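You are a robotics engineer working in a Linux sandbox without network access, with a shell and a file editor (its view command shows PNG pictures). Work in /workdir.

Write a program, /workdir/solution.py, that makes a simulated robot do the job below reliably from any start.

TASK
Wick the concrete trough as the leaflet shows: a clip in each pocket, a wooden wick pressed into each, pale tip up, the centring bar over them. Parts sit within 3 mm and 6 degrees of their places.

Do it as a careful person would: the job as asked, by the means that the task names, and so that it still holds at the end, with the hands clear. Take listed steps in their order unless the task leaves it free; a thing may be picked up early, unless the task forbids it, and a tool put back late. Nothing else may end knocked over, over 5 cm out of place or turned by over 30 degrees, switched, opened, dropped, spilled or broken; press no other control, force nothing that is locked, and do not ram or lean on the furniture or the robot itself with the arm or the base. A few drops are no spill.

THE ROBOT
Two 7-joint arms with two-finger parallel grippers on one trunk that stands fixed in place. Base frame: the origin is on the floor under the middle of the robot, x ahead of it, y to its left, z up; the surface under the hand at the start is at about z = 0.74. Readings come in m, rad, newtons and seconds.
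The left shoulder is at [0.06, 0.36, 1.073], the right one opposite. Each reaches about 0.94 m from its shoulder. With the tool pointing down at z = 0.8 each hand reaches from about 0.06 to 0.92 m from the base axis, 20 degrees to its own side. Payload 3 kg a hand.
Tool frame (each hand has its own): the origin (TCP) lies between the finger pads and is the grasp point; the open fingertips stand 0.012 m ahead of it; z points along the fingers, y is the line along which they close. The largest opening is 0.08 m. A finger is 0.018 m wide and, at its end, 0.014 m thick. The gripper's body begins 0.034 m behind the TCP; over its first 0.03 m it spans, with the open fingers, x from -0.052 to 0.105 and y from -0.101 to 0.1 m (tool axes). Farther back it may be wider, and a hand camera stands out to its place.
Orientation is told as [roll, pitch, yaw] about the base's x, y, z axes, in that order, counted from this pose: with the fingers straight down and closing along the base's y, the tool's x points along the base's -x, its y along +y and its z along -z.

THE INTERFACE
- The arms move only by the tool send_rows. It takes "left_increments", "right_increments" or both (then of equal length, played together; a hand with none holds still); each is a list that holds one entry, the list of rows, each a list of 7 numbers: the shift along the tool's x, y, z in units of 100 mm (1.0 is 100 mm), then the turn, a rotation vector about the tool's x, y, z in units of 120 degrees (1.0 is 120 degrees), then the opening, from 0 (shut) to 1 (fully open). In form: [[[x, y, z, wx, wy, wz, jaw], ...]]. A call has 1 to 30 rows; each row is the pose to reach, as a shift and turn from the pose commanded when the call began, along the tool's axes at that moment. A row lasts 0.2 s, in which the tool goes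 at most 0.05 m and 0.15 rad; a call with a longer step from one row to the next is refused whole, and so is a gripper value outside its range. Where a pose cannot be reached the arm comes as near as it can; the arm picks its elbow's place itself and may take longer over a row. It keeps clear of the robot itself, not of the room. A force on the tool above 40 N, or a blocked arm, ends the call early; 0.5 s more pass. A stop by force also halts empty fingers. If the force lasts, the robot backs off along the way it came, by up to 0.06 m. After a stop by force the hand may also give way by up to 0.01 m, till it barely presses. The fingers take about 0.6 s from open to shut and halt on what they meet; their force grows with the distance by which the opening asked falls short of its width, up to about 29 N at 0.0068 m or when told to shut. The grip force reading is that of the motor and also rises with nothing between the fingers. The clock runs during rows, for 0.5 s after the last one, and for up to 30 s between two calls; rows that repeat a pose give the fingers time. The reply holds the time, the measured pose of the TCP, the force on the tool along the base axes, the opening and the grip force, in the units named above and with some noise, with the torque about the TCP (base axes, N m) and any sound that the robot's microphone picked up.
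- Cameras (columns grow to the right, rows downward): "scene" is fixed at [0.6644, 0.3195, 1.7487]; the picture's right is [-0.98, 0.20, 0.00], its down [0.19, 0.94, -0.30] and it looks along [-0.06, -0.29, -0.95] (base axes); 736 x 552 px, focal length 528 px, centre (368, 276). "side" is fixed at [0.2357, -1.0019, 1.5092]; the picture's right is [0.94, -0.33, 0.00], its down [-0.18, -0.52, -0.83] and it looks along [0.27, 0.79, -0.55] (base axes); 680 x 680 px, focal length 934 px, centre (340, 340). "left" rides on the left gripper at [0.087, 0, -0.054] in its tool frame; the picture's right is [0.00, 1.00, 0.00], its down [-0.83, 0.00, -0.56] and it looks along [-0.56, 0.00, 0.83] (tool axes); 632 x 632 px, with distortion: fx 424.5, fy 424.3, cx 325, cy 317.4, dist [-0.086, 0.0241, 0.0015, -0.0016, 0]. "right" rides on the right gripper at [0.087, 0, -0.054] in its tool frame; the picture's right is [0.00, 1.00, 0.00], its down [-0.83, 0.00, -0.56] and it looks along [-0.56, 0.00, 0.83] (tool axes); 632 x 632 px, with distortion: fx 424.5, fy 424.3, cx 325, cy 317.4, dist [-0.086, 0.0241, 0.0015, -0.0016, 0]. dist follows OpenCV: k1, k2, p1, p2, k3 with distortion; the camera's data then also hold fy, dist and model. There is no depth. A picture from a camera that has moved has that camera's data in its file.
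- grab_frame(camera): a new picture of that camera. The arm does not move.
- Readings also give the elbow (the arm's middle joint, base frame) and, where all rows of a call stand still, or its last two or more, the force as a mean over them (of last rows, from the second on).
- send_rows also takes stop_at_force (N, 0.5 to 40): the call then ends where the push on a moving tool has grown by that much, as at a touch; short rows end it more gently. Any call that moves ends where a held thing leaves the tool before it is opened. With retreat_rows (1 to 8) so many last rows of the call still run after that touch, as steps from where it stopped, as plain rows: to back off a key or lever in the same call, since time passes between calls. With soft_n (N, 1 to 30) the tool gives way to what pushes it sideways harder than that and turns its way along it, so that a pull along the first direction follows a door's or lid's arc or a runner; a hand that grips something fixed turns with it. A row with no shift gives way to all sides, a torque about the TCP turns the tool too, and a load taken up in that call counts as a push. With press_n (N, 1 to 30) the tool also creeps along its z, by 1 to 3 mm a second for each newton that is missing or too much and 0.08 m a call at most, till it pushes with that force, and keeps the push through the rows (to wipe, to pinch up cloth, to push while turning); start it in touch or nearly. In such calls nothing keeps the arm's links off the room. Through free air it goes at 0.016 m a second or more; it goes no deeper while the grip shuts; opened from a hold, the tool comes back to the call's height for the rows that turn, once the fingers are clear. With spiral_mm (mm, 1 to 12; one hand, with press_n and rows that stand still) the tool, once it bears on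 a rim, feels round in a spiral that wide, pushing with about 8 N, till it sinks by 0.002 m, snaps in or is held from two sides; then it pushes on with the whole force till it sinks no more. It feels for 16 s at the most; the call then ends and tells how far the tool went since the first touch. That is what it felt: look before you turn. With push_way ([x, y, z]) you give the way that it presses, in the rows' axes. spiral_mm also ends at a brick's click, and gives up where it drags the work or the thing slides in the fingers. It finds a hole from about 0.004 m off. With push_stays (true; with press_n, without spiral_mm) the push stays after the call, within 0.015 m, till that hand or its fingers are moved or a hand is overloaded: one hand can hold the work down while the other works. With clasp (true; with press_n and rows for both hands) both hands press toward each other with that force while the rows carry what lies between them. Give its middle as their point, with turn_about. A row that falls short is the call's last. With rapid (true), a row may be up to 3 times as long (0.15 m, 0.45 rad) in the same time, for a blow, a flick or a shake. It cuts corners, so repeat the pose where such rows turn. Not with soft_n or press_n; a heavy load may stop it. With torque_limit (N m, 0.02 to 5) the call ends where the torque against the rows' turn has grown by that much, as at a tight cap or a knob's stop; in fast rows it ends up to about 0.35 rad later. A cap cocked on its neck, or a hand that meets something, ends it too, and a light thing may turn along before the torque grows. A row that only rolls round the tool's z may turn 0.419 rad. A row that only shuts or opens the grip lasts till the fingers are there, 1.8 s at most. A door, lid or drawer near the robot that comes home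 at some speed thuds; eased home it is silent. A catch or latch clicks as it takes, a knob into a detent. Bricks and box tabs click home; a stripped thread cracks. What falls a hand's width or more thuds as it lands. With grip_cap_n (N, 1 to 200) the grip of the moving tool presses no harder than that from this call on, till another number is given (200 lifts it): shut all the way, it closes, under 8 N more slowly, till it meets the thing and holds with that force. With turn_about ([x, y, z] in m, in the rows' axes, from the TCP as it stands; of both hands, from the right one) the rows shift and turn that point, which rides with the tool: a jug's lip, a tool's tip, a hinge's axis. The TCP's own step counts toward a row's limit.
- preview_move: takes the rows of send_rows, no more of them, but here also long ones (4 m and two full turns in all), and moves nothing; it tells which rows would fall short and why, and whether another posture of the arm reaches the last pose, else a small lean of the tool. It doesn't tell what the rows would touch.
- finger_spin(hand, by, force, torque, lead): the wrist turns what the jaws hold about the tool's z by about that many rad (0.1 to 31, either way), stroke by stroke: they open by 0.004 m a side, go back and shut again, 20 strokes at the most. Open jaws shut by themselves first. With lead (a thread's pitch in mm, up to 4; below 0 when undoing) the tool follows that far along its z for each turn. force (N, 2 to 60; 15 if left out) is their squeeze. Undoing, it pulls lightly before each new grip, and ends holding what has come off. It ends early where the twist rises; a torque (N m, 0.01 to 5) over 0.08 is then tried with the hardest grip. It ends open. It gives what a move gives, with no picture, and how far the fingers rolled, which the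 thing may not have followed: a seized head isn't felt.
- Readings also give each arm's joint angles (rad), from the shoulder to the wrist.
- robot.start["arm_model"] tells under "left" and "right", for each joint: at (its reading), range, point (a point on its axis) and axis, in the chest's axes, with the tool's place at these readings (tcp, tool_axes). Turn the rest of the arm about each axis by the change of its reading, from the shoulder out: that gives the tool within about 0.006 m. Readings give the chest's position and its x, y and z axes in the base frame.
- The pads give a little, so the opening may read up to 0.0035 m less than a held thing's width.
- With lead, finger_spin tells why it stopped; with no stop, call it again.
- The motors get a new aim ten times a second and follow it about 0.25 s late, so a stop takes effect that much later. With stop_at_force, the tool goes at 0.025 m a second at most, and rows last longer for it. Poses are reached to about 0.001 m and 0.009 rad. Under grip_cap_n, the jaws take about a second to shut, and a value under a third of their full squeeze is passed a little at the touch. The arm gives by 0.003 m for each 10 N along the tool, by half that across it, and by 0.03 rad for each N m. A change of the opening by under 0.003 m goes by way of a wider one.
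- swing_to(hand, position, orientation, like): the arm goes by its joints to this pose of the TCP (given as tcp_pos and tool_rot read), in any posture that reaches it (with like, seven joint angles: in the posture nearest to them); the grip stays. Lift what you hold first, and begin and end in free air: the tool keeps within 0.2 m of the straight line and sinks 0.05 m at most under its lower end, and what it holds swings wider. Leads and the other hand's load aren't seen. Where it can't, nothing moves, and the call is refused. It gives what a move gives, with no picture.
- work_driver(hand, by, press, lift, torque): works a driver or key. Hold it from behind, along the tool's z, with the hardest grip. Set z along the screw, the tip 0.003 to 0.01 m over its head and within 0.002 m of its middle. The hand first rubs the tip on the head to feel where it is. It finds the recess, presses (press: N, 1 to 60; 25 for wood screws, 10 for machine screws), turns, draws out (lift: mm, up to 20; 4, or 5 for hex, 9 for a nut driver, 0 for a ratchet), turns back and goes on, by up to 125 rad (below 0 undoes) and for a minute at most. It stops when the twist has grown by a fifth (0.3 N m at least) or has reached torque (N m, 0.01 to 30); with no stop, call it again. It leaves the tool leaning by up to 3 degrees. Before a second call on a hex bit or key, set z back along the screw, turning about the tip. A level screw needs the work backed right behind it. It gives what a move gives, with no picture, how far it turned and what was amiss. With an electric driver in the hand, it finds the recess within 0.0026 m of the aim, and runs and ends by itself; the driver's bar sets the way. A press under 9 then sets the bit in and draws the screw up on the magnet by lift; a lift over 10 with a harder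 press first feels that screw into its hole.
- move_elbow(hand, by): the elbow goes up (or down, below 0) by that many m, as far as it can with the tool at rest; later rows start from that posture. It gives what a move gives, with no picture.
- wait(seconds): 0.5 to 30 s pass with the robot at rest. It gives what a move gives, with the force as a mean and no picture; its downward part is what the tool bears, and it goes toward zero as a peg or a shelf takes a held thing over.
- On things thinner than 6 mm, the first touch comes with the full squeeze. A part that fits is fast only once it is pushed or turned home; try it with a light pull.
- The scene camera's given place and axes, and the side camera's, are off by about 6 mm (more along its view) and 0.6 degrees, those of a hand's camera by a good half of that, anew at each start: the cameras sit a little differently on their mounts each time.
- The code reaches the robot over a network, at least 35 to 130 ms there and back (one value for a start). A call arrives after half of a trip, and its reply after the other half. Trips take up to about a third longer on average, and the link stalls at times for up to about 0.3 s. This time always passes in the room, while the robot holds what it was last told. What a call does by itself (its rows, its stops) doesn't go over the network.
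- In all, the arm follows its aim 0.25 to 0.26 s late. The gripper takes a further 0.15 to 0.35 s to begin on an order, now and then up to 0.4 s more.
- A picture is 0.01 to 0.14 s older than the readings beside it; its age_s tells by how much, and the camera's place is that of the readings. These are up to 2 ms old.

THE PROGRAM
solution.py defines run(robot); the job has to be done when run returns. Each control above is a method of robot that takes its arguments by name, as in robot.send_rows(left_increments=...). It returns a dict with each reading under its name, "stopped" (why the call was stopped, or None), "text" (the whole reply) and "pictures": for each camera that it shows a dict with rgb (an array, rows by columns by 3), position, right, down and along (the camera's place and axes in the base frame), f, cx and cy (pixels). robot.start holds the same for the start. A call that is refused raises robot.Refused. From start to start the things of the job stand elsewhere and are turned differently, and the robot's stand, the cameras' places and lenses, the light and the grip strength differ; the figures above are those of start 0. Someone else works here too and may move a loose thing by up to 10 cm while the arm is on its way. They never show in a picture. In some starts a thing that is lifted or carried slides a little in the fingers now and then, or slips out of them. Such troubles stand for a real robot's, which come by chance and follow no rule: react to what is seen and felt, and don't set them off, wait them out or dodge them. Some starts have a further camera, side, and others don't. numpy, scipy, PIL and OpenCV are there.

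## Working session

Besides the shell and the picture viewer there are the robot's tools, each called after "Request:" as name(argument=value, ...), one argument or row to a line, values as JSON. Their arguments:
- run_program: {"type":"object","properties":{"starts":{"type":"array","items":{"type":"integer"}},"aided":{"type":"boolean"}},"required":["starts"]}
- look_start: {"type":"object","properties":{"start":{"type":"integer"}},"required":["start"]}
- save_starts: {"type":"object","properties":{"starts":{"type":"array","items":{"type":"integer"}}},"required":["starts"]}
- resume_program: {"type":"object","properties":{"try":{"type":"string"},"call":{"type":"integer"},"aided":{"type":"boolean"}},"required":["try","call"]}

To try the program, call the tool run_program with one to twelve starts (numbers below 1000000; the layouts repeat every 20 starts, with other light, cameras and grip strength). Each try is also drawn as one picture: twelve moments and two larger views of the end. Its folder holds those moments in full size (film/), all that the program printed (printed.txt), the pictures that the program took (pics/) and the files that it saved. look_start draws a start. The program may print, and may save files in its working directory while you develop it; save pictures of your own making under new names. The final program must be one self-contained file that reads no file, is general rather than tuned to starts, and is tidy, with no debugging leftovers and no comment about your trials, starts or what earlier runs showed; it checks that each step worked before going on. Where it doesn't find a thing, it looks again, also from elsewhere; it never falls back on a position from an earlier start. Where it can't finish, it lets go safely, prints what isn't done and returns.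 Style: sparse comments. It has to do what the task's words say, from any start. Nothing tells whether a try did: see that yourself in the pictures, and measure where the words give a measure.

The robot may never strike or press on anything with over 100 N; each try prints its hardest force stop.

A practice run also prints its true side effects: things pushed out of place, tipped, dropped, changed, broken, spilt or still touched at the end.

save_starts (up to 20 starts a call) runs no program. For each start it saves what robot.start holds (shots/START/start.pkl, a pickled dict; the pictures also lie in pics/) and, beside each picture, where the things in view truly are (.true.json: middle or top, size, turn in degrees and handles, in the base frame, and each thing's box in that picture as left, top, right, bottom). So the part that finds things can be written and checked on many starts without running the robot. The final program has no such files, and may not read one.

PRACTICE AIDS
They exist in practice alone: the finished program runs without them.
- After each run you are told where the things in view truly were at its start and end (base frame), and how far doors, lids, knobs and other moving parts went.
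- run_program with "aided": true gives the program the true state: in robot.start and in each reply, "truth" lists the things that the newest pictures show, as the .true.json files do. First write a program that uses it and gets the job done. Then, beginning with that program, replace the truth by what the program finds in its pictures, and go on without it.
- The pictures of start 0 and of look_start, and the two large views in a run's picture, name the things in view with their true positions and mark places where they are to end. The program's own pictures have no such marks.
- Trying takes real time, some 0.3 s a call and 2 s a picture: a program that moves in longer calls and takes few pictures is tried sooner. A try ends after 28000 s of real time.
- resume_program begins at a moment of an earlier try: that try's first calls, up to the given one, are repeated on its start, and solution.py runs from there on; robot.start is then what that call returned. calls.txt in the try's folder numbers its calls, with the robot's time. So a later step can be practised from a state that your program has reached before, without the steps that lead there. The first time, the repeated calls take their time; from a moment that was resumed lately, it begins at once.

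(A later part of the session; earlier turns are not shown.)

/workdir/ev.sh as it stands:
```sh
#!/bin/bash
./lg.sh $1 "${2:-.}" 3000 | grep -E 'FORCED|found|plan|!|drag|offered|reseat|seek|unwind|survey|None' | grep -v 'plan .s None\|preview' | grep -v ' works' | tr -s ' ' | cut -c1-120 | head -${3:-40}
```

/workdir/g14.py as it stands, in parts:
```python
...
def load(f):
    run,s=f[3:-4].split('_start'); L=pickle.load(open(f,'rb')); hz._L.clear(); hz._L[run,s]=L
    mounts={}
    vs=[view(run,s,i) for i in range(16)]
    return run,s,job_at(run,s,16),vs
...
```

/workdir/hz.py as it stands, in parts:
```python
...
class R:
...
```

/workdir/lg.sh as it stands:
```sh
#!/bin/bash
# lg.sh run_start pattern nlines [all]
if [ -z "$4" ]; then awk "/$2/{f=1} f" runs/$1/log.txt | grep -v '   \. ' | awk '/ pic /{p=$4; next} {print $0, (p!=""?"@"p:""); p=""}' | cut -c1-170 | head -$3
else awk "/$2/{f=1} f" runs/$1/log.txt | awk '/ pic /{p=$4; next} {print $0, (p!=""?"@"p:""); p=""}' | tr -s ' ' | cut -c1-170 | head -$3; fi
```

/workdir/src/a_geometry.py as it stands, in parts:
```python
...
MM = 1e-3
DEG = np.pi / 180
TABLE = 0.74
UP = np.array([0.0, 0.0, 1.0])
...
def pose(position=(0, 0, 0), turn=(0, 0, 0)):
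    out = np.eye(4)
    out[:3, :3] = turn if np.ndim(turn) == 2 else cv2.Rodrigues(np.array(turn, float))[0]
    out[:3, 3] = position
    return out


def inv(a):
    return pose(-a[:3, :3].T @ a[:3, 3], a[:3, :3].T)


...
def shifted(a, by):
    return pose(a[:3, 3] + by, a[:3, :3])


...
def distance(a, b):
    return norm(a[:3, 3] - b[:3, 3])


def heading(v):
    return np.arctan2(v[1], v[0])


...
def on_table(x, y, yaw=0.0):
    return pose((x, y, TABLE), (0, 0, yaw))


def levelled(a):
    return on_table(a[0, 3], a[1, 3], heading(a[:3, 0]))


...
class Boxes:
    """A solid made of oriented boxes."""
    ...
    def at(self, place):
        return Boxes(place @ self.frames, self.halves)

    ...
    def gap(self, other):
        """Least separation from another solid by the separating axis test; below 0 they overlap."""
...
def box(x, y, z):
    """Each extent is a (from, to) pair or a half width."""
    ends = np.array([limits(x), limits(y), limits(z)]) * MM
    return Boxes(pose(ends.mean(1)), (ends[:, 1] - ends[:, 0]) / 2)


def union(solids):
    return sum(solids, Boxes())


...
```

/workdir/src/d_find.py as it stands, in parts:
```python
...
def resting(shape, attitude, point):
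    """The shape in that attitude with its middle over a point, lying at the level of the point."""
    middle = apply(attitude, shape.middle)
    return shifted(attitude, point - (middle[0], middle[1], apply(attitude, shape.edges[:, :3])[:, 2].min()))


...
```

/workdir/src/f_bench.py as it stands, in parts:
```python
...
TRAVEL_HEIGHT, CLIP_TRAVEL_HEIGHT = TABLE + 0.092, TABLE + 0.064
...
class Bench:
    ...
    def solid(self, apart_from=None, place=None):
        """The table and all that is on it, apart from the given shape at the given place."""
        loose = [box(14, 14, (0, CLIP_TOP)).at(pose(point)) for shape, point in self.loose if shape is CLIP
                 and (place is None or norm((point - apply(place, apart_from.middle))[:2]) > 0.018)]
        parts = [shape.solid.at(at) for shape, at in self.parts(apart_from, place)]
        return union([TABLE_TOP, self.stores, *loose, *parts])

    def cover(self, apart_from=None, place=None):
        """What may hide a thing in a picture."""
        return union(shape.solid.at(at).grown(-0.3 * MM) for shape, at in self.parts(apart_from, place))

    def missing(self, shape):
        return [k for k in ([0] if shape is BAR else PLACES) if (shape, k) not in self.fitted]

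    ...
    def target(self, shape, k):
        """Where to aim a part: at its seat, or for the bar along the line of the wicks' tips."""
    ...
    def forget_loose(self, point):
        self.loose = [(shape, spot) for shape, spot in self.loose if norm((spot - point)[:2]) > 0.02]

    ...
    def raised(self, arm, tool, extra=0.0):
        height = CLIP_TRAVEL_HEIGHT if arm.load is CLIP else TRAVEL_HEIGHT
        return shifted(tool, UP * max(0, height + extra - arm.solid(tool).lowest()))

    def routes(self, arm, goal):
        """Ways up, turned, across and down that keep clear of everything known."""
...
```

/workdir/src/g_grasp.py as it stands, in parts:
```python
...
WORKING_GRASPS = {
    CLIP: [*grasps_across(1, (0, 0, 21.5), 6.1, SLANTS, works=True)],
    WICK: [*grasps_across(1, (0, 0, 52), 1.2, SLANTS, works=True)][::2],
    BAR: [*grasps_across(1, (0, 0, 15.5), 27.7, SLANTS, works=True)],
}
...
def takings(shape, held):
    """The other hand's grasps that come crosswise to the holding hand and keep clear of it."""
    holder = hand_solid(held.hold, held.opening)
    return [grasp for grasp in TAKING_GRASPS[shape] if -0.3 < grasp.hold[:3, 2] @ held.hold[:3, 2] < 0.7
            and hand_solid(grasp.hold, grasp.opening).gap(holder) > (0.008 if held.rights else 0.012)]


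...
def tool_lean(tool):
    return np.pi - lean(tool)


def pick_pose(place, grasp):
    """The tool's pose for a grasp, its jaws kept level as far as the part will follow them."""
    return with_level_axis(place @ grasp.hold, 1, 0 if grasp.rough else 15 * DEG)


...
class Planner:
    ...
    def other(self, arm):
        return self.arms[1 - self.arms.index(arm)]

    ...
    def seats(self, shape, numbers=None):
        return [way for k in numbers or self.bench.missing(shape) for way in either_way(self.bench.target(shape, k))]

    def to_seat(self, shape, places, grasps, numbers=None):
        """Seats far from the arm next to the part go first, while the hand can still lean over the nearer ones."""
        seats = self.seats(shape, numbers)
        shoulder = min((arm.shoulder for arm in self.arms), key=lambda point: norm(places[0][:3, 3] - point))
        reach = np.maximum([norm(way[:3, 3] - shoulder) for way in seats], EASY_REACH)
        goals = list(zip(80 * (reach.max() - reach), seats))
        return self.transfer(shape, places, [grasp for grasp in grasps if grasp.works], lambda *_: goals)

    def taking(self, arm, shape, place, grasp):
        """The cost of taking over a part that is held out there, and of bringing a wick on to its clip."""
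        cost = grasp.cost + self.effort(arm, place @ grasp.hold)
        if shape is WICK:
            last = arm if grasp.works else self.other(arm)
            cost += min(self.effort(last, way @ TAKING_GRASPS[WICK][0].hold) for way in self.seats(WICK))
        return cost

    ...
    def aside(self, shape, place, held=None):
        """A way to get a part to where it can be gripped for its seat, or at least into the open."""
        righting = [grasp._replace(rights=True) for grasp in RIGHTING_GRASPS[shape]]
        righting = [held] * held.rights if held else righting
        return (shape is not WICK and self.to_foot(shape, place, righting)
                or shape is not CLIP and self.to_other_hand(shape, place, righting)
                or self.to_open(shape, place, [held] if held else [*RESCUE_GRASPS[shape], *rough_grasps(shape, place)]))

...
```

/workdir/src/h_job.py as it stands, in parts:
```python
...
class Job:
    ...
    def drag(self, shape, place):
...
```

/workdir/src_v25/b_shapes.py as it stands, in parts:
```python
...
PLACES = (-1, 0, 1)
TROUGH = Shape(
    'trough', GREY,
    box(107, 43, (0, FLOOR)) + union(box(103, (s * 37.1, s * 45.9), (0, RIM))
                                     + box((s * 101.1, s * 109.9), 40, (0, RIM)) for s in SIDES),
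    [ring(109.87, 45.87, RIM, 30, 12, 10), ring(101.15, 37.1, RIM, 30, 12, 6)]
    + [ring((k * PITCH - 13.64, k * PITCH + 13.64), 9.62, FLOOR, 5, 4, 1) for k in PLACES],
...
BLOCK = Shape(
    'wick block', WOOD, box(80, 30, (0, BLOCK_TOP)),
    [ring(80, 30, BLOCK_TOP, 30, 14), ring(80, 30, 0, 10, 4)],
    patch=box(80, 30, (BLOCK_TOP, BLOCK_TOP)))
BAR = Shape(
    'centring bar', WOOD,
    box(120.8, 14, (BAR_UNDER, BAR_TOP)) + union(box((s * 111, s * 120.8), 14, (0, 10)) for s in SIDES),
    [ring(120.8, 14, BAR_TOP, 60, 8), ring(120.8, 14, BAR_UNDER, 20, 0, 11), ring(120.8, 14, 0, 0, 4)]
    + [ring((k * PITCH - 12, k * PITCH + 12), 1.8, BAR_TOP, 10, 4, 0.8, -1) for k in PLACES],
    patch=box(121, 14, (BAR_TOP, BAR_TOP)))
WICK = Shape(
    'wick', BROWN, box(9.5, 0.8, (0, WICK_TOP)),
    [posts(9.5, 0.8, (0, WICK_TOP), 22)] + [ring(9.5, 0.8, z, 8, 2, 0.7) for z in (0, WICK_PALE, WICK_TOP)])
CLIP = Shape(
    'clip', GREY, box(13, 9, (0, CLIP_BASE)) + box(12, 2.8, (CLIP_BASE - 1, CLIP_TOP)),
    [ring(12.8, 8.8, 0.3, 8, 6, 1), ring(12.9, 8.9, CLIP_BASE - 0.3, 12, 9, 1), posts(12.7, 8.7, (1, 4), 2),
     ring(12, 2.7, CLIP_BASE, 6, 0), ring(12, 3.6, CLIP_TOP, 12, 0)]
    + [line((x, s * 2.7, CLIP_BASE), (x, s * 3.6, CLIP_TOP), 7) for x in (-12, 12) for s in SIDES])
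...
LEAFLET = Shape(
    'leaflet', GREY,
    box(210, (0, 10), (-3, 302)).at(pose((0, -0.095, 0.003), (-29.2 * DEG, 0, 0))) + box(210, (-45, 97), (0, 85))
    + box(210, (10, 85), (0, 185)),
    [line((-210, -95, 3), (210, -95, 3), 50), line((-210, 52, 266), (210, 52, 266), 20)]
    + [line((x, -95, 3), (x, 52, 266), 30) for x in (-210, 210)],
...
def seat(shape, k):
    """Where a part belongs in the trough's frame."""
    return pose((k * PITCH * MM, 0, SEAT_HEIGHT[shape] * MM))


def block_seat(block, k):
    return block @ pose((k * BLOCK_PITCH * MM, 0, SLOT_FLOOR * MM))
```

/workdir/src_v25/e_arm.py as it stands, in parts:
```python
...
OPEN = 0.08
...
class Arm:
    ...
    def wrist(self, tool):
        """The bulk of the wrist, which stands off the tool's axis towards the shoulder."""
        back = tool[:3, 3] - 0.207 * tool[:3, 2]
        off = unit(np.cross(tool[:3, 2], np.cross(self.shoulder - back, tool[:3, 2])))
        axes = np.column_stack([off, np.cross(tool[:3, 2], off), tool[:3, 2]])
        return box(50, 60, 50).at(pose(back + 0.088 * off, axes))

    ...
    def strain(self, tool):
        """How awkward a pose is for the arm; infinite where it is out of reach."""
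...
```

Request:
run_program(
  starts=[138,133,128,130,121,145,123,126,151,137],
)

```text
start 138: the program ran to its end; ended at 518 s after 352 calls; force stops 0; side effects: none; picture: runs/027_start138/film.png
truly, at the start (base frame, m): concrete trough middle [0.726, 0.08, 0.763], turned 71.0 degrees; wick clip middle [0.725, 0.282, 0.751], turned 3.0 degrees; wick clip middle [0.651, 0.278, 0.751], turned 161.0 degrees; wick clip middle [0.597, 0.148, 0.751], turned 178.0 degrees; centring bar middle [0.48, 0.032, 0.748], turned 90.0 degrees; wooden wick middle [0.658, -0.201, 0.781], turned -81.0 degrees; wooden wick middle [0.666, -0.251, 0.781], turned -81.0 degrees; wooden wick middle [0.674, -0.3, 0.781], turned -81.0 degrees; wick block middle [0.667, -0.251, 0.753], turned -81.0 degrees
truly, at the end (base frame, m): concrete trough middle [0.725, 0.08, 0.763], turned 71.0 degrees; wick clip middle [0.705, 0.021, 0.758], turned -109.0 degrees; wick clip middle [0.725, 0.08, 0.758], turned 71.0 degrees; wick clip middle [0.745, 0.139, 0.758], turned 71.0 degrees; centring bar middle [0.724, 0.081, 0.785], turned 71.0 degrees; wooden wick middle [0.745, 0.139, 0.786], turned -109.0 degrees; wooden wick middle [0.725, 0.08, 0.786], turned -109.0 degrees; wooden wick middle [0.705, 0.021, 0.786], turned -109.0 degrees
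The trough is wicked.
cpu 54 s, 83 pictures, 306 MB

start 133: the program ran to its end; ended at 551 s after 375 calls; force stops 0; side effects: none; picture: runs/027_start133/film.png
truly, at the start (base frame, m): concrete trough middle [0.644, 0.064, 0.763], turned 159.0 degrees; wick clip middle [0.513, 0.324, 0.751], turned 79.0 degrees; wick clip middle [0.697, 0.273, 0.751], turned 137.0 degrees; wick clip middle [0.904, 0.215, 0.751], turned 142.0 degrees; centring bar middle [0.59, -0.234, 0.748], turned 86.0 degrees; wooden wick middle [0.71, -0.081, 0.781], turned -76.0 degrees; wooden wick middle [0.722, -0.13, 0.781], turned -76.0 degrees; wooden wick middle [0.734, -0.178, 0.781], turned -76.0 degrees; wick block middle [0.723, -0.13, 0.753], turned -76.0 degrees
truly, at the end (base frame, m): concrete trough middle [0.639, 0.064, 0.763], turned 158.0 degrees; wick clip middle [0.582, 0.088, 0.758], turned 158.0 degrees; wick clip middle [0.639, 0.064, 0.758], turned 159.0 degrees; wick clip middle [0.698, 0.042, 0.758], turned 158.0 degrees; centring bar middle [0.64, 0.064, 0.785], turned 158.0 degrees; wooden wick middle [0.582, 0.088, 0.786], turned -21.0 degrees; wooden wick middle [0.639, 0.064, 0.786], turned -22.0 degrees; wooden wick middle [0.698, 0.042, 0.786], turned -22.0 degrees
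The trough is wicked.
cpu 60 s, 89 pictures, 309 MB

start 128: the program ran to its end; ended at 517 s after 362 calls; force stops 0; side effects: none; picture: runs/027_start128/film.png
truly, at the start (base frame, m): concrete trough middle [0.644, 0.091, 0.763], turned 83.0 degrees; wick clip middle [0.66, 0.319, 0.751], turned -153.0 degrees; wick clip middle [0.578, 0.375, 0.751], turned -133.0 degrees; wick clip middle [0.53, -0.042, 0.751], turned -47.0 degrees; centring bar middle [0.508, -0.217, 0.748], turned 60.0 degrees; wooden wick middle [0.709, -0.223, 0.781], turned -97.0 degrees; wooden wick middle [0.703, -0.273, 0.781], turned -97.0 degrees; wooden wick middle [0.698, -0.322, 0.781], turned -97.0 degrees; wick block middle [0.704, -0.273, 0.753], turned -97.0 degrees; leaflet middle [0.873, 0.082, 0.873], turned -85.0 degrees
truly, at the end (base frame, m): concrete trough middle [0.643, 0.091, 0.763], turned 82.0 degrees; wick clip middle [0.635, 0.03, 0.758], turned 82.0 degrees; wick clip middle [0.643, 0.092, 0.758], turned -98.0 degrees; wick clip middle [0.652, 0.152, 0.758], turned -98.0 degrees; centring bar middle [0.643, 0.092, 0.785], turned 82.0 degrees; wooden wick middle [0.652, 0.152, 0.786], turned -98.0 degrees; wooden wick middle [0.643, 0.092, 0.786], turned -98.0 degrees; wooden wick middle [0.635, 0.03, 0.786], turned -98.0 degrees
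Setback: the clip is not where it was.
The trough is wicked.
cpu 69 s, 91 pictures, 307 MB

start 130: the program ran to its end; ended at 535 s after 357 calls; force stops 0; side effects: none; picture: runs/027_start130/film.png
truly, at the start (base frame, m): concrete trough middle [0.518, 0.286, 0.763], turned -94.0 degrees; wick clip middle [0.676, 0.107, 0.751], turned 37.0 degrees; wick clip middle [0.621, 0.195, 0.751], turned -89.0 degrees; wick clip middle [0.682, 0.236, 0.751], turned -128.0 degrees; centring bar middle [0.506, 0.024, 0.748], turned 177.0 degrees; wooden wick middle [0.617, -0.201, 0.781], turned -87.0 degrees; wooden wick middle [0.619, -0.251, 0.781], turned -87.0 degrees; wooden wick middle [0.622, -0.301, 0.781], turned -87.0 degrees; wooden lid middle [0.938, 0.47, 0.819], turned -96.0 degrees; wick block middle [0.621, -0.251, 0.753], turned -87.0 degrees; candle middle [0.938, 0.47, 0.78], turned -96.0 degrees; leaflet middle [0.929, 0.066, 0.873], turned -88.0 degrees
truly, at the end (base frame, m): concrete trough middle [0.514, 0.285, 0.763], turned -94.0 degrees; wick clip middle [0.514, 0.285, 0.758], turned 87.0 degrees; wick clip middle [0.518, 0.347, 0.758], turned -94.0 degrees; wick clip middle [0.509, 0.223, 0.758], turned -93.0 degrees; centring bar middle [0.514, 0.286, 0.785], turned 86.0 degrees; wooden wick middle [0.518, 0.347, 0.786], turned -94.0 degrees; wooden wick middle [0.514, 0.285, 0.786], turned -93.0 degrees; wooden wick middle [0.509, 0.223, 0.786], turned -93.0 degrees
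The trough is wicked.
cpu 56 s, 83 pictures, 310 MB

start 121: the program ran to its end; ended at 542 s after 351 calls; force stops 0; side effects: none; picture: runs/027_start121/film.png
truly, at the start (base frame, m): concrete trough middle [0.628, 0.144, 0.763], turned -96.0 degrees; wick clip middle [0.673, 0.331, 0.751], turned 26.0 degrees; wick clip middle [0.641, 0.568, 0.751], turned 124.0 degrees; wick clip middle [0.565, 0.532, 0.751], turned 111.0 degrees; centring bar middle [0.466, -0.121, 0.748], turned 19.0 degrees; wooden wick middle [0.789, -0.085, 0.781], turned -127.0 degrees; wooden wick middle [0.759, -0.125, 0.781], turned -127.0 degrees; wooden wick middle [0.729, -0.165, 0.781], turned -127.0 degrees; wick block middle [0.76, -0.126, 0.753], turned -127.0 degrees; leaflet middle [0.852, 0.223, 0.873], turned -105.0 degrees; sealed wax carton middle [0.938, -0.35, 0.81], turned -96.0 degrees
truly, at the end (base frame, m): concrete trough middle [0.624, 0.143, 0.763], turned -96.0 degrees; wick clip middle [0.618, 0.082, 0.758], turned -96.0 degrees; wick clip middle [0.624, 0.143, 0.758], turned 84.0 degrees; wick clip middle [0.63, 0.205, 0.758], turned 85.0 degrees; centring bar middle [0.624, 0.143, 0.785], turned 84.0 degrees; wooden wick middle [0.624, 0.143, 0.786], turned -95.0 degrees; wooden wick middle [0.618, 0.082, 0.786], turned -96.0 degrees; wooden wick middle [0.63, 0.205, 0.786], turned -95.0 degrees
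The trough is wicked.
cpu 55 s, 83 pictures, 307 MB

start 145: the program ran to its end; ended at 482 s after 351 calls; force stops 0; side effects: none; picture: runs/027_start145/film.png
truly, at the start (base frame, m): concrete trough middle [0.662, 0.182, 0.763], turned -107.0 degrees; wick clip middle [0.505, -0.028, 0.751], turned 92.0 degrees; wick clip middle [0.456, 0.124, 0.751], turned -36.0 degrees; wick clip middle [0.549, 0.046, 0.751], turned -123.0 degrees; centring bar middle [0.347, -0.073, 0.748], turned 149.0 degrees; wooden wick middle [0.668, -0.076, 0.781], turned -102.0 degrees; wooden wick middle [0.658, -0.125, 0.781], turned -102.0 degrees; wooden wick middle [0.647, -0.174, 0.781], turned -102.0 degrees; wick block middle [0.659, -0.125, 0.753], turned -102.0 degrees; sealed wax carton middle [0.888, -0.4, 0.81], turned -96.0 degrees
truly, at the end (base frame, m): concrete trough middle [0.662, 0.182, 0.763], turned -107.0 degrees; wick clip middle [0.681, 0.242, 0.758], turned 73.0 degrees; wick clip middle [0.662, 0.182, 0.758], turned -108.0 degrees; wick clip middle [0.643, 0.123, 0.758], turned -107.0 degrees; centring bar middle [0.662, 0.183, 0.785], turned 73.0 degrees; wooden wick middle [0.681, 0.242, 0.786], turned -108.0 degrees; wooden wick middle [0.662, 0.182, 0.786], turned -107.0 degrees; wooden wick middle [0.643, 0.123, 0.786], turned -108.0 degrees
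The trough is wicked.
cpu 54 s, 83 pictures, 306 MB

start 123: the program ran to its end; ended at 579 s after 380 calls; force stops 0; side effects: none; picture: runs/027_start123/film.png
truly, at the start (base frame, m): concrete trough middle [0.525, 0.029, 0.763], turned -173.0 degrees; wick clip middle [0.692, 0.199, 0.751], turned -60.0 degrees; wick clip middle [0.572, 0.13, 0.751], turned -30.0 degrees; wick clip middle [0.687, 0.09, 0.751], turned 93.0 degrees; centring bar middle [0.49, -0.219, 0.748], turned 105.0 degrees; wooden wick middle [0.677, -0.193, 0.781], turned -91.0 degrees; wooden wick middle [0.676, -0.243, 0.781], turned -91.0 degrees; wooden wick middle [0.674, -0.293, 0.781], turned -91.0 degrees; wick block middle [0.677, -0.243, 0.753], turned -91.0 degrees; leaflet middle [0.859, -0.057, 0.873], turned -89.0 degrees; sealed wax carton middle [0.888, -0.5, 0.81], turned -96.0 degrees
truly, at the end (base frame, m): concrete trough middle [0.525, 0.028, 0.763], turned -173.0 degrees; wick clip middle [0.586, 0.036, 0.758], turned 8.0 degrees; wick clip middle [0.463, 0.02, 0.758], turned -173.0 degrees; wick clip middle [0.525, 0.028, 0.758], turned 8.0 degrees; centring bar middle [0.524, 0.028, 0.785], turned 8.0 degrees; wooden wick middle [0.586, 0.036, 0.786], turned -172.0 degrees; wooden wick middle [0.525, 0.028, 0.786], turned -173.0 degrees; wooden wick middle [0.463, 0.02, 0.786], turned -173.0 degrees
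The trough is wicked.
cpu 77 s, 89 pictures, 303 MB

start 126: the program ran to its end; ended at 694 s after 438 calls; force stops 0; side effects: none; picture: runs/027_start126/film.png
truly, at the start (base frame, m): concrete trough middle [0.605, 0.016, 0.763], turned -47.0 degrees; wick clip middle [0.636, 0.221, 0.751], turned 18.0 degrees; wick clip middle [0.594, 0.318, 0.751], turned 108.0 degrees; wick clip middle [0.424, 0.352, 0.751], turned 118.0 degrees; centring bar middle [0.53, -0.223, 0.748], turned 129.0 degrees; wooden wick middle [0.715, -0.156, 0.781], turned -83.0 degrees; wooden wick middle [0.721, -0.205, 0.781], turned -83.0 degrees; wooden wick middle [0.727, -0.255, 0.781], turned -83.0 degrees; wick block middle [0.722, -0.205, 0.753], turned -83.0 degrees; wooden lid middle [0.888, 0.47, 0.819], turned -96.0 degrees
truly, at the end (base frame, m): concrete trough middle [0.604, 0.016, 0.763], turned -47.0 degrees; wick clip middle [0.562, 0.061, 0.758], turned -46.0 degrees; wick clip middle [0.605, 0.016, 0.758], turned 133.0 degrees; wick clip middle [0.647, -0.03, 0.758], turned 133.0 degrees; centring bar middle [0.604, 0.016, 0.785], turned 133.0 degrees; wooden wick middle [0.562, 0.061, 0.786], turned -46.0 degrees; wooden wick middle [0.647, -0.03, 0.786], turned -46.0 degrees; wooden wick middle [0.605, 0.016, 0.786], turned -46.0 degrees
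Setback: the clip slipped out of the fingers.
The trough is wicked.
cpu 94 s, 103 pictures, 321 MB

start 151: the program ran to its end; ended at 1031 s after 653 calls; force stops 0; side effects: none; picture: runs/027_start151/film.png
truly, at the start (base frame, m): concrete trough middle [0.487, 0.211, 0.763], turned 10.0 degrees; wick clip middle [0.772, 0.185, 0.751], turned -86.0 degrees; wick clip middle [0.653, 0.074, 0.751], turned 10.0 degrees; wick clip middle [0.684, 0.39, 0.751], turned 49.0 degrees; centring bar middle [0.404, -0.139, 0.748], turned -40.0 degrees; wooden wick middle [0.671, -0.096, 0.781], turned -89.0 degrees; wooden wick middle [0.672, -0.146, 0.781], turned -89.0 degrees; wooden wick middle [0.674, -0.196, 0.781], turned -89.0 degrees; wick block middle [0.673, -0.146, 0.753], turned -89.0 degrees; leaflet middle [0.822, -0.064, 0.873], turned -90.0 degrees
truly, at the end (base frame, m): concrete trough middle [0.486, 0.211, 0.763], turned 10.0 degrees; wick clip middle [0.546, 0.221, 0.758], turned 9.0 degrees; wick clip middle [0.424, 0.2, 0.758], turned 10.0 degrees; wick clip middle [0.486, 0.21, 0.758], turned -171.0 degrees; centring bar middle [0.486, 0.211, 0.785], turned 10.0 degrees; wooden wick middle [0.546, 0.221, 0.786], turned -171.0 degrees; wooden wick middle [0.486, 0.21, 0.786], turned 9.0 degrees; wooden wick middle [0.424, 0.2, 0.786], turned 9.0 degrees
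Setback: the clip slipped out of the fingers.
Setback: the wick slipped out of the fingers.
The trough is wicked.
cpu 129 s, 129 pictures, 406 MB

start 137: the program ran to its end; ended at 482 s after 337 calls; force stops 0; side effects: none; picture: runs/027_start137/film.png
truly, at the start (base frame, m): concrete trough middle [0.567, 0.185, 0.763], turned 69.0 degrees; wick clip middle [0.558, 0.034, 0.751], turned 128.0 degrees; wick clip middle [0.751, 0.294, 0.751], turned 164.0 degrees; wick clip middle [0.434, 0.395, 0.751], turned -79.0 degrees; centring bar middle [0.619, -0.315, 0.748], turned -178.0 degrees; wooden wick middle [0.667, 0.016, 0.781], turned -98.0 degrees; wooden wick middle [0.66, -0.034, 0.781], turned -98.0 degrees; wooden wick middle [0.653, -0.083, 0.781], turned -98.0 degrees; wick block middle [0.661, -0.034, 0.753], turned -98.0 degrees
truly, at the end (base frame, m): concrete trough middle [0.564, 0.186, 0.763], turned 69.0 degrees; wick clip middle [0.564, 0.186, 0.758], turned 70.0 degrees; wick clip middle [0.543, 0.128, 0.758], turned 69.0 degrees; wick clip middle [0.586, 0.245, 0.758], turned -111.0 degrees; centring bar middle [0.565, 0.186, 0.785], turned -111.0 degrees; wooden wick middle [0.564, 0.186, 0.786], turned -110.0 degrees; wooden wick middle [0.543, 0.128, 0.786], turned -110.0 degrees; wooden wick middle [0.586, 0.245, 0.786], turned -110.0 degrees
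The trough is wicked.
cpu 53 s, 83 pictures, 306 MB
```

```bash
cd /workdir; ./ev.sh 027_start151 . 30; for s in 026_start131 027_start151; do grep -B12 "Slip('the wick" runs/$s/log.txt | tr -s ' ' | cut -c1-170; done; grep -B4 "Slip(" runs/027_start126/log.txt | tr -s ' ' | cut -c1-170
```

```text
 0.0 > survey 
 91.1 found clip [770.64 185.25 751.74] tilt 2 like 0.68 sup 0.68 1s @22
 158.2 found clip [682.88 390.65 752.06] tilt 1 like 0.76 sup 0.84 1s @32
 176.5 ! Slip('the clip slipped out of the fingers') 
 188.3 found clip [656.23 415.29 747.81] tilt 110 like 0.52 sup 0.61 7s @37
 188.3 plan 1s left w25/38 [0. 8.76 1.63] lean 3>3 tilt 110 [530.26 -38.99 754.55] 
 212.5 plan 0s left w25/38 [ 0. -7.57 0.29] lean 1>1 tilt 111 [530.24 -38.91 754.12] 
 246.8 found clip [518.83 -39.94 746.62] tilt 110 like 0.58 sup 0.81 7s @43
 246.8 plan 1s left w25/38 [ 0. 11.93 7. ] lean 50>30 tilt 30 [403.89 3.89 747.14] 
 273.4 plan 0s left w25/38 [ 0. -12.38 6.8 ] lean 49>30 tilt 30 [520. -34.5 747.14] 
 302.0 found clip [520.33 -30.49 752.77] tilt 1 like 0.74 sup 0.84 7s @49
 375.1 found clip [652.27 74.85 752.41] tilt 1 like 0.75 sup 0.84 1s @59
 437.5 plan 1s right w18/25 [ 0. 0. 63.] lean 0>45 tilt 45 [520. -72.93 882.93] 
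 453.2 plan 0s right w18/25 [-0. 0.48 63.42] lean 0>45 tilt 45 [ 560. -112.93 882.93] 
 479.3 offered wick [ 557.21 -136.8 907.76] tilt 45 like 0.76 sup 0.87 1s @72
 504.9 plan 0s left w1/14 [ 0.47 0. 10.13] lean 45>45 tilt 45 [440. 36.77 853.23] 
 520.2 offered wick [441.41 13.88 874.91] tilt 45 like 0.75 sup 0.84 1s @75
 592.2 plan 1s right w18/25 [ 0. 0. 63.] lean 0>45 tilt 45 [520. -72.93 882.93] 
 606.9 plan 0s right w18/25 [ 0. -0.29 63. ] lean 0>45 tilt 45 [520. -72.93 882.93] 
 622.0 ! Slip('the wick slipped out of the fingers') 
 631.2 found wick [ 519.24 -192.4 748.69] tilt 90 like 0.69 sup 0.68 5s @86
 646.5 found wick [ 519.6 -192.43 748.95] tilt 90 like 0.73 sup 0.65 5s @89
 646.5 plan 3s right w1/8 [ 8.51 -0.02 54.46] lean 0>0 tilt 90 [438.86 -32.98 752.5 ] 
 674.1 plan 0s right w1/8 [-8.24 0.01 54.36] lean 1>1 tilt 90 [438.92 -32.98 752.51] 
 702.3 found wick [440.62 -0.27 748.85] tilt 90 like 0.74 sup 0.69 6s @95
 702.3 plan 0s right w1/14 [-8. 0. 11.] lean 0>45 tilt 45 [400. 3.23 853.23] 
 725.1 plan 0s right w1/14 [ 8.63 0. 11.52] lean 0>45 tilt 45 [400. 3.23 853.23] 
 742.5 offered wick [399.39 25.8 878.8 ] tilt 45 like 0.79 sup 0.89 2s @100
 813.2 plan 0s right w18/25 [ 0. 0. 63.] lean 0>45 tilt 45 [520. -72.93 882.93] 
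 828.6 plan 0s right w18/25 [-0. 0. 63.1] lean 0>45 tilt 45 [520. -72.93 882.93] 
 444.5 #276 . r 13 [672.1 -95.3 807.2] w14.3 e-0.1,0.1,-0.0 q0.4 stop=5 
 446.8 #277 . r 3 [672.1 -95.2 807.2] w1.6 e-0.1,0.2,-0.0 q0.4 grip=12 
 448.1 #278 . r 3 [672.1 -95.2 807.2] w1.6 e-0.1,0.2,-0.0 q0.4 grip=12 
 450.1 #279 . r 7 [672.3 -95.4 833.1] w1.6 e0.1,-0.0,0.9 q0.4 stop=10 
 450.1 > deliver right
 450.1 plan 0s None
 450.1 plan 0s right w1/14 [ 0.13 0. 58.97] lean 0>45 tilt 45 [480. 47.07 882.93] 
 450.1 > hand_over right 
 455.6 #282 . r 22 [479.7 5.1 924.6] w1.6 e-0.7,-0.4,-0.1 q1.3 
 457.8 #283 . r 8 [ 478.2 5.4 1103.7] w1.6 e-2.2,-0.1,0.8 q2.0 
 462.4 #284 . r 0 [ 479.2 26.3 1142.1] w0.0 e-1.2,20.8,39.2 q-0.4 hand=right STOP the held thing left the ['heard: thud, thud']
 464.8 #285 . r 9 [479.7 6.6 926.3] w0.0 e-0.7,1.1,1.6 q-0.4 
 464.8 ! Slip('the wick slipped out of the fingers')
 601.8 #394 . r 13 [ 673.3 -145.4 810.3] w25.4 e0.3,0.2,-0.0 q0.3 stop=5 
 603.8 #395 . r 3 [ 673.3 -145.4 810.3] w18.7 e0.2,0.2,-0.0 q0.3 grip=12 
 604.9 #396 . r 3 [ 673.3 -145.4 810.3] w18.7 e0.2,0.2,-0.0 q0.3 grip=12 
 606.9 #397 . r 7 [ 672.8 -145.6 835.2] w18.7 e-0.3,-0.0,-0.1 q0.3 stop=10 
 606.9 > deliver right
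 606.9 plan 0s None
 606.9 plan 0s right w18/25 [ 0. -0.29 63. ] lean 0>45 tilt 45 [520. -72.93 882.93] 
 606.9 > hand_over right 
 611.8 #400 . r 20 [ 521.5 -117.4 925.2] w18.7 e0.8,-0.1,-2.2 q1.3 
 614.0 #401 . r 8 [ 520.4 -118. 1102.5] w18.7 e-0.3,-0.7,-0.5 q2.1 
 619.3 #402 . r 0 [ 520.2 -117.3 1103.1] w18.7 e-0.5,0.0,0.1 q-0.5 hand=right 
 622.0 #403 . r 8 [ 521. -118.1 927.6] w0.0 e0.3,-0.8,0.2 q-0.5 STOP the held thing left the ['heard: thud']
 622.0 ! Slip('the wick slipped out of the fingers')
 239.8 > deliver left
 239.8 plan 0s left w6/19 [ 0.29 0. 20.98] lean 1>0 tilt 0 [646.25 -29.72 746.75] works
 239.8 > insert left 
 244.4 #173 . l 22 [582.7 77. 823.6] w0.0 e-64.2,107.1,-1.5 q0.2 STOP the held thing left the 
 244.4 ! Slip('the clip slipped out of the fingers')
```

View /workdir/runs/027_start151/film.png

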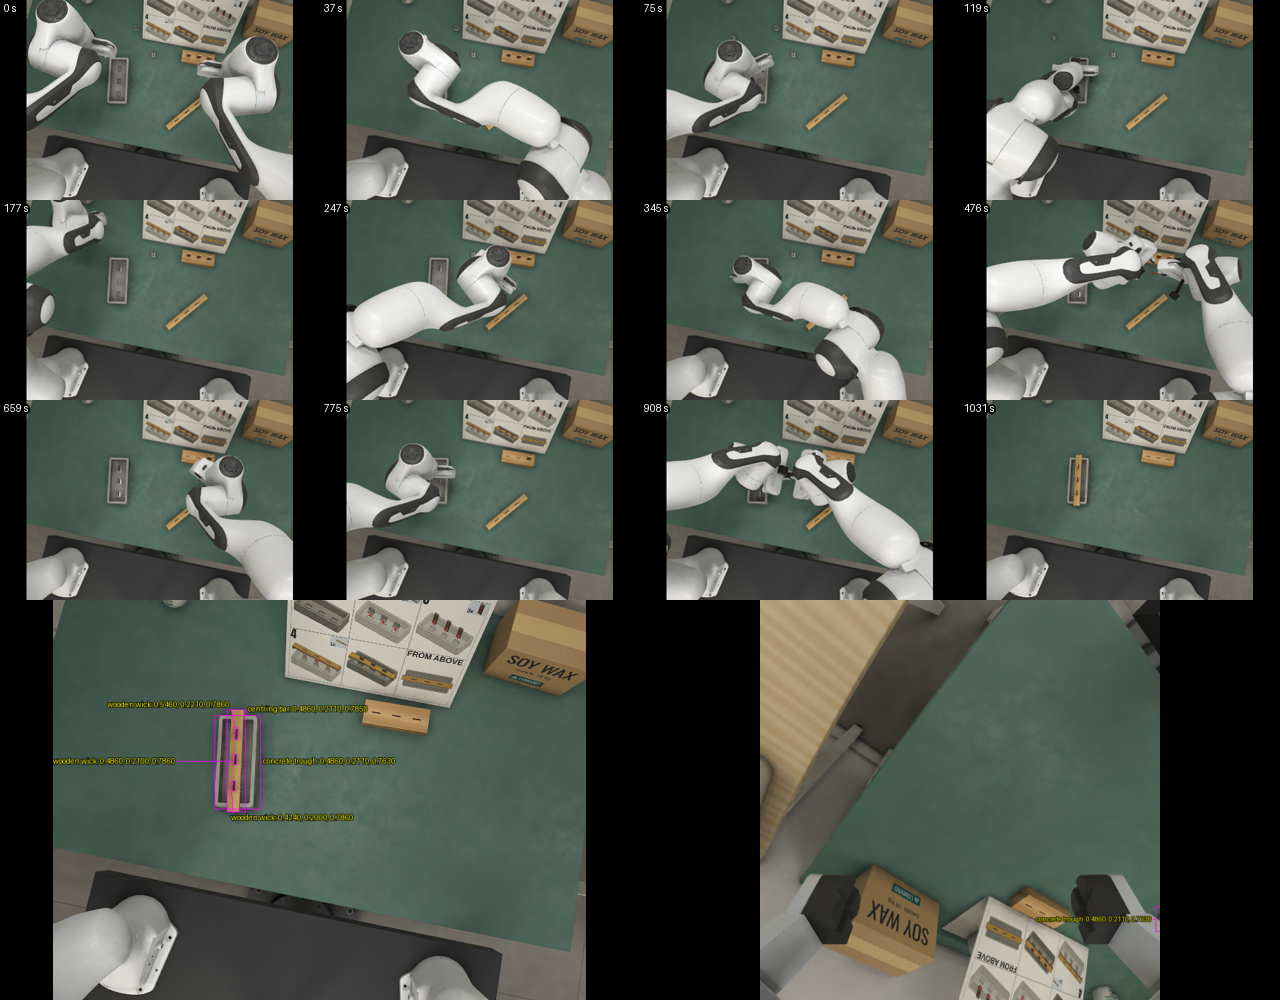

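```bash
cd /workdir && cat > g24.py <<'EOF'
from hz import *
import json
np.set_printoptions(precision=0, suppress=True, linewidth=200)
LAY=[]
for s in range(20):
    T={}
    for f in glob.glob(f'shots/{s}/pics/*.true.json'):
        d=json.load(open(f)); d=d if isinstance(d,list) else d.get('things',d)
        for t in d:
            c=t.get('centre') or t.get('middle')
            T[t['name'],round(c[0],2),round(c[1],2)]=(c[0],c[1],t.get('turn',t.get('yaw',0)))
    LAY.append(T)
if __name__=='__main__':
    print(d[0])
    for s,T in enumerate(LAY):
        P={n:[on_table(v[0],v[1],v[2]*DEG) for k,v in T.items() if k[0]==n] for n in('concrete trough','wick block','centring bar','leaflet','wick clip')}
        f=lambda n:' '.join('%4.0f %4.0f %4.0f'%(p[0,3]/MM,p[1,3]/MM,heading(p[:3,0])/DEG) for p in P[n][:1])
        g=lambda a,A,b,B:'%4.0f'%min([A.solid.at(p).gap(B.solid.at(q))/MM for p in P[a] for q in P[b]]+[999])
        print('%2d'%s,'T',f('concrete trough'),'K',f('wick block'),'B',f('centring bar'),'L',f('leaflet'),'| TL',g('concrete trough',TROUGH,'leaflet',LEAFLET),'KL',g('wick block',BLOCK,'leaflet',LEAFLET),'TK',g('concrete trough',TROUGH,'wick block',BLOCK),'BK',g('centring bar',BAR,'wick block',BLOCK),'BT',g('centring bar',BAR,'concrete trough',TROUGH),'CT',g('wick clip',CLIP,'concrete trough',TROUGH),'CL',g('wick clip',CLIP,'leaflet',LEAFLET))
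EOF
python g24.py
```

```text
{'name': 'concrete trough', 'centre': [0.609, 0.072, 0.763], 'size': [0.22, 0.092, 0.046], 'yaw': 152.0, 'tilt': 0, 'foot_top_z': [0.74, 0.786], 'box': [126, 135, 320, 401]}
 0 T  652   44   83 K  702 -267  -87 B  487 -250 -131 L  953  -69  -95 | TL  164 KL  106 TK  118 BK   90 BT   96 CT   35 CL  106
 1 T  628  144  -96 K  760 -125 -127 B  466 -121   19 L  | TL  999 KL  999 TK  145 BK  128 BT  107 CT   66 CL  999
 2 T  590   -1   -3 K  771 -211 -108 B  586 -200  124 L  | TL  999 KL  999 TK   91 BK   52 BT   48 CT   47 CL  999
 3 T  525   29 -173 K  677 -243  -92 B  490 -219  105 L  859  -57  -89 | TL  123 KL   55 TK  159 BK  109 BT   74 CT   34 CL   62
 4 T  516   78  172 K  648 -143  -94 B  549 -175 -103 L  841    3  -94 | TL  121 KL   56 TK   78 BK   34 BT   78 CT   78 CL   53
 5 T  662  182 -107 K  659 -125 -102 B  347  -73  149 L  869   97  -94 | TL   48 KL   57 TK  108 BK  167 BT  251 CT   46 CL  205
 6 T  605   16  -47 K  722 -205  -83 B  530 -223  129 L  | TL  999 KL  999 TK   49 BK   87 BT  150 CT  101 CL  999
 7 T  425   17  -99 K  647 -281  -97 B  525 -310  -64 L  831  -15  -84 | TL  233 KL   67 TK  187 BK   40 BT  104 CT   63 CL   44
 8 T  644   91   83 K  704 -273  -97 B  509 -217   60 L  | TL  999 KL  999 TK  164 BK  124 BT   97 CT   55 CL  999
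 9 T  576  112 -141 K  586  -96  -82 B  392 -133 -103 L  861   80  -96 | TL   84 KL  122 TK   38 BK  111 BT   83 CT   42 CL  105
10 T  518  286  -94 K  621 -251  -87 B  506   24  177 L  | TL  999 KL  999 TK  348 BK  174 BT  138 CT   53 CL  999
11 T  487  211   10 K  673 -146  -89 B  404 -139  -40 L  822  -64  -90 | TL  123 KL   21 TK  254 BK  138 BT  198 CT  109 CL   25
12 T  450   40 -104 K  604 -225  -93 B  467 -236   82 L  843   80 -100 | TL  231 KL   71 TK  123 BK   83 BT   37 CT   49 CL   84
13 T  644   64  159 K  723 -130  -76 B  590 -234   86 L  | TL  999 KL  999 TK   31 BK   74 BT  132 CT  154 CL  999
14 T  527  124    8 K  598 -267  -57 B  394 -163   95 L  845   30  -86 | TL  102 KL  153 TK  266 BK  116 BT  102 CT   87 CL  120
15 T  544   79 -151 K  701 -222  -70 B  419 -187 -172 L  871   42  -90 | TL  115 KL   58 TK  210 BK  108 BT  152 CT   49 CL   61
16 T  494  131  -11 K  726 -180  -71 B  493 -186  116 L  849  208  -88 | TL  145 KL   88 TK  198 BK  164 BT  161 CT   70 CL   36
17 T  567  185   69 K  661  -34  -98 B  619 -315 -178 L  859   35  -87 | TL  107 KL   60 TK   73 BK  181 BT  371 CT   20 CL   42
18 T  726   80   71 K  667 -251  -81 B  480   32   90 L  | TL  999 KL  999 TK  138 BK  131 BT  155 CT   76 CL  999
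19 T  609   72  152 K  656 -264 -101 B  431 -220  -44 L  | TL  999 KL  999 TK  167 BK   90 BT  249 CT   39 CL  999
```

```bash
cd /workdir && cat > g25.py <<'EOF'
from hz import *
np.set_printoptions(precision=0, suppress=True, linewidth=200)
START=pickle.load(open('shots/0/start.pkl','rb'))
def layout(seed):
    rng=np.random.default_rng(seed); u=rng.uniform
    r=R(); r.start=START; j=Job(r); b=j.bench; j.planner.make_way=lambda a:None
    b.stores=box(90,110,(0,145)).at(on_table(0.9,-0.45))+box(70,110,(0,145)).at(on_table(0.92,0.55))
    def put(sh,x,y,yaw,gap,extra=Boxes()):
        while 1:
            p=on_table(u(*x),u(*y),u(*yaw)*DEG)
            if sh.solid.at(p).gap(b.cover()+b.stores+extra)>gap: return p
    b.places[LEAFLET]=put(LEAFLET,(0.82,0.96),(-0.1,0.22),(-105,-80),0)
    b.places[TROUGH]=put(TROUGH,(0.42,0.74),(-0.03,0.3),(0,360),0.025)
    b.places[BLOCK]=put(BLOCK,(0.58,0.78),(-0.3,-0.03),(-130,-55),0.02)
    b.places[BAR]=put(BAR,(0.34,0.62),(-0.33,0.04),(0,360),0.03)
    clips=[]
    for _ in range(3): clips.append(put(CLIP,(0.42,0.82),(-0.1,0.5),(0,360),0.02,union(CLIP.solid.at(c) for c in clips)))
    b.loose=[(CLIP,c[:3,3]) for c in clips]
    for a in j.arms: a.aim=a.rest
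    return j,clips
def route(j,plan,shape):
    a,b=plan.arm,j.bench; pick=pick_pose(plan.place,plan.grasp); a.opening=plan.grasp.opening
    ok=next(b.routes(a,b.raised(a,pick)),None) is not None
    a.aim=shifted(pick,0.025*UP); a.load=shape; a.in_hand=inv(plan.grasp.hold)
    ok2=next(b.routes(a,b.raised(a,plan.goal@plan.grasp.hold)),None) is not None
    a.load=None; a.aim=a.rest; a.opening=OPEN
    return '' if ok and ok2 else '!ROUTE%d%d'%(ok,ok2)
def chain(j,shape,places,gone):
    P,b=j.planner,j.bench; out=[]
    for n in range(4):
        plan=P.to_seat(shape,places,WORKING_GRASPS[shape]) or P.aside(shape,*([places] if 'many' in sys.argv else places[:1]))
        if not plan: return out+['drag' if P.drag(shape,places[0]) else '!NONE']
        if n==0: gone(plan.place)
        out.append(plan.arm.side[0]+'%.0f'%(tool_lean(plan.goal@plan.grasp.hold)/DEG)+route(j,plan,shape))
        for m in range(4):
            if plan.goal[2,3]<TRAVEL_HEIGHT: break
            arm=P.other(plan.arm); g=min(takings(shape,plan.grasp),key=lambda g:P.taking(arm,shape,plan.goal,g)); g=g._replace(rights=not g.works)
            arm.load,arm.grasp,arm.in_hand=shape,g,inv(g.hold)
            plan=P.to_seat(shape,[plan.goal],[g]) or P.aside(shape,plan.goal,g); arm.load=None
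            if not plan: return out+['!STUCK']
            out.append('h'+arm.side[0])
        if plan.grasp.works and min(distance(plan.goal,s) for s in P.seats(shape))<0.002:
            k=min(b.missing(shape),key=lambda k:distance(b.target(shape,k),plan.goal)); b.fitted[shape,k]=seat(shape,k); return out
        places=[levelled(plan.goal)] if shape is not WICK else [resting(WICK,pose(turn=(0,0,n+1.))@pose(turn=(np.pi/2,0,0)),np.r_[plan.goal[:2,3],TABLE])]
        out.append('down')
    return out+['!LOOP']
def simulate(seed):
    j,clips=layout(seed); b=j.bench; res=[]; t=time.time()
    for c in sorted(clips,key=lambda c:-c[:3,3]@b.places[LEAFLET][:3,1]): res.append(chain(j,CLIP,[c],lambda p:b.forget_loose(p[:3,3])))
    for k in PLACES: b.fitted[CLIP,k]=seat(CLIP,k)
    b.loose=[]; blk=b.places[BLOCK]
    for n in range(3):
        res.append(chain(j,WICK,[block_seat(blk,k) for k in sorted(b.stock)],lambda p:b.stock.discard(min(b.stock,key=lambda k:distance(block_seat(blk,k),p)))))
        if '!' in res[-1][-1] or res[-1][-1]=='drag': break
    for k in PLACES: b.fitted[WICK,k]=seat(WICK,k)
    b.stock=set(); res.append(chain(j,BAR,[b.places[BAR]],lambda p:b.places.pop(BAR)))
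    text=' | '.join('-'.join(r) for r in res); f=lambda s:np.r_[b.places[s][:2,3]/MM,heading(b.places[s][:3,0])/DEG,s.solid.at(b.places[s]).gap(LEAFLET.solid.at(b.places[LEAFLET]))/MM]
    print(seed,text,'T',f(TROUGH),'K',f(BLOCK),'%.0fs'%(time.time()-t),flush=True)
if __name__=='__main__':
    for seed in eval(sys.argv[1]): simulate(seed)
EOF
(timeout 550 python g25.py 'range(0,200,2)' > o0.txt & timeout 550 python g25.py 'range(1,200,2)' > o1.txt; wait); cat o0.txt o1.txt | wc -l; head -3 o0.txt; grep -c 'down' o0.txt o1.txt;  grep -c '\-h' o0.txt o1.txt; grep -h '!\|drag' o0.txt o1.txt | cut -c1-250
```

```text
200
0 l0 | l0 | l5 | r0 | r0 | r0 | r0 T [425. 238. -31. 317.] K [ 701. -103.  -89.   34.] 1s
2 l0 | l0 | l0 | r0 | r0 | r0 | r0 T [449. 168. -98. 239.] K [ 618. -285. -109.  107.] 1s
4 l0 | l0 | l0 | r0 | r5 | r0 | l0-down-l0 T [446. 170. 136. 288.] K [ 740. -253.  -65.  146.] 2s
o0.txt:33
o1.txt:32
o0.txt:6
o1.txt:9
188 !NONE | l0 | l0 | r0 | r0 | r0 | l0 T [610.  88.  64.  36.] K [ 662. -235. -130.   95.] 15s
111 l50!ROUTE01-down-l0 | l0 | l0 | l0 | r15 | r0 | l0 T [631. 223.  39.  75.] K [ 620. -209.  -76.   74.] 4s
```

```bash
cd /workdir && (timeout 560 python g25.py 'range(200,700,2)' > o2.txt & timeout 560 python g25.py 'range(201,700,2)' > o3.txt; wait); cat o2.txt o3.txt | wc -l; grep -h '!\|drag' o2.txt o3.txt | cut -c1-250; echo; cat o[0-3].txt | awk -F'|' '{for(i=4;i<=6;i++) if($i ~ /down/){print; break}}' | cut -c1-200 | head; python - <<'EOF'
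from g25 import *
for s in (188,111):
    j,cl=layout(s); b=j.bench
    print([(c[:2,3]/MM, round(heading(c[:3,0])/DEG), round(CLIP.solid.at(c).gap(LEAFLET.solid.at(b.places[LEAFLET]))/MM), round(CLIP.solid.at(c).gap(TROUGH.solid.at(b.places[TROUGH]))/MM), round(CLIP.solid.at(c).gap(b.stores)/MM)) for c in cl])
EOF
```

```text
380
252 l50!ROUTE01-down-l0 | l0 | l0 | r5 | r0 | r0 | r0 T [ 603.  117. -159.   77.] K [ 733. -241. -126.   45.] 4s
408 r0 | l50!ROUTE01-down-l0 | l0 | l0 | l0 | r0 | l0 T [ 426.  124. -110.  337.] K [646. -35. -89. 113.] 3s
387 l30!ROUTE01-down-l0 | l0 | l0 | l0 | l0 | r0 | r0 T [521. 222. 177. 154.] K [640. -87. -79.  77.] 3s

30 l0 | l10 | l0 | l35 | r0-down-r45-hl | r0-down-r45-hl | l0 T [610. 228. -48.  70.] K [ 645. -270. -100.   55.] 7s
38 l0 | l0 | l0 | r25 | r10 | r0-down-r45-hl | l0 T [623. 278.  14.  83.] K [ 677. -264. -124.   55.] 4s
48 l0 | l0 | l0 | l10 | l30 | r0-down-r45-hl | l0 T [642. 185. -49.  35.] K [ 698. -157.  -72.   51.] 4s
176 l0 | l0 | l0 | r0-down-r45-hl | r0-down-r45-hl | r0-down-r45-hl | l0 T [698. 241. 130.  46.] K [ 744. -251. -114.   65.] 13s
198 l0 | l0 | l0 | r0-down-r45-hl | r0-down-r45-hl | r0-down-r45-hl | l0 T [602. 229. -36. 123.] K [ 672. -251. -110.  178.] 12s
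143 l0 | l0 | l0 | l40 | r0-down-r45-hl | r0-down-r45-hl | l0 T [629. 204. -42.  42.] K [ 657. -269.  -96.  206.] 10s
159 l0 | l0 | l0 | r0 | r15 | r0-down-r45-hl | l0 T [513. 297. 138. 232.] K [ 648. -273. -124.  145.] 4s
181 l0 | l0 | l0 | r25 | r5 | r0-down-r45-hl | l0 T [ 613.  262. -164.  115.] K [ 733. -176. -103.   40.] 5s
214 l0 | l0 | l0 | r5 | r0-down-r45-hl | r0-down-r45-hl | l0 T [642. 230.  78.  87.] K [ 721. -267. -106.   28.] 10s
248 l0 | l0 | l0 | l25 | l30 | r0-down-r45-hl | l5 T [666. 222. 120.  58.] K [ 650. -236.  -91.  127.] 5s
[(array([593., 384.]), 158, 121, 146, 241), (array([663., 327.]), 170, 38, 120, 172), (array([799., 383.]), 36, 31, 223, 61)]
[(array([628., 420.]), 165, 235, 93, 208), (array([787., 451.]), 91, 270, 140, 54), (array([464.,  34.]), 163, 269, 124, 427)]
```

```bash
cd /workdir && python - <<'EOF'
from g25 import *
for s in (111,252,408,387):
    j,cl=layout(s); b=j.bench; P=j.planner
    for c in cl:
        if P.to_seat(CLIP,[c],WORKING_GRASPS[CLIP]): continue
        plan=P.aside(CLIP,c); a=plan.arm; pick=pick_pose(c,plan.grasp); a.opening=plan.grasp.opening
        e=b.raised(a,pick); h=a.solid(e)+a.wrist(e)
        print(s,c[:2,3]/MM,'lean',tool_lean(pick)/DEG,'strain',a.strain(pick),a.strain(e),'stores',h.gap(b.stores)/MM,'leaflet',h.gap(LEAFLET.solid.at(b.places[LEAFLET]))/MM, a.width)
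EOF
```

```text
111 [787. 451.] lean 49.99999999999999 strain 0.08815697609732273 0.04585712167231373 stores -0.6400534083803727 leaflet 62.50672151455513 0.0799
252 [796. 459.] lean 49.99999999999999 strain 0.07077513958746676 0.07077513958746676 stores -5.350800047984563 leaflet 28.133174621416096 0.0799
408 [815. 475.] lean 49.99999999999999 strain 0.1994122295127392 0.1994122295127392 stores -16.072137631067594 leaflet 135.20835411325197 0.0799
387 [813. 486.] lean 29.99999999999999 strain 0.16716260787869014 0.16716260787869014 stores 0.7592343386842171 leaflet 145.05159903001922 0.0799
```

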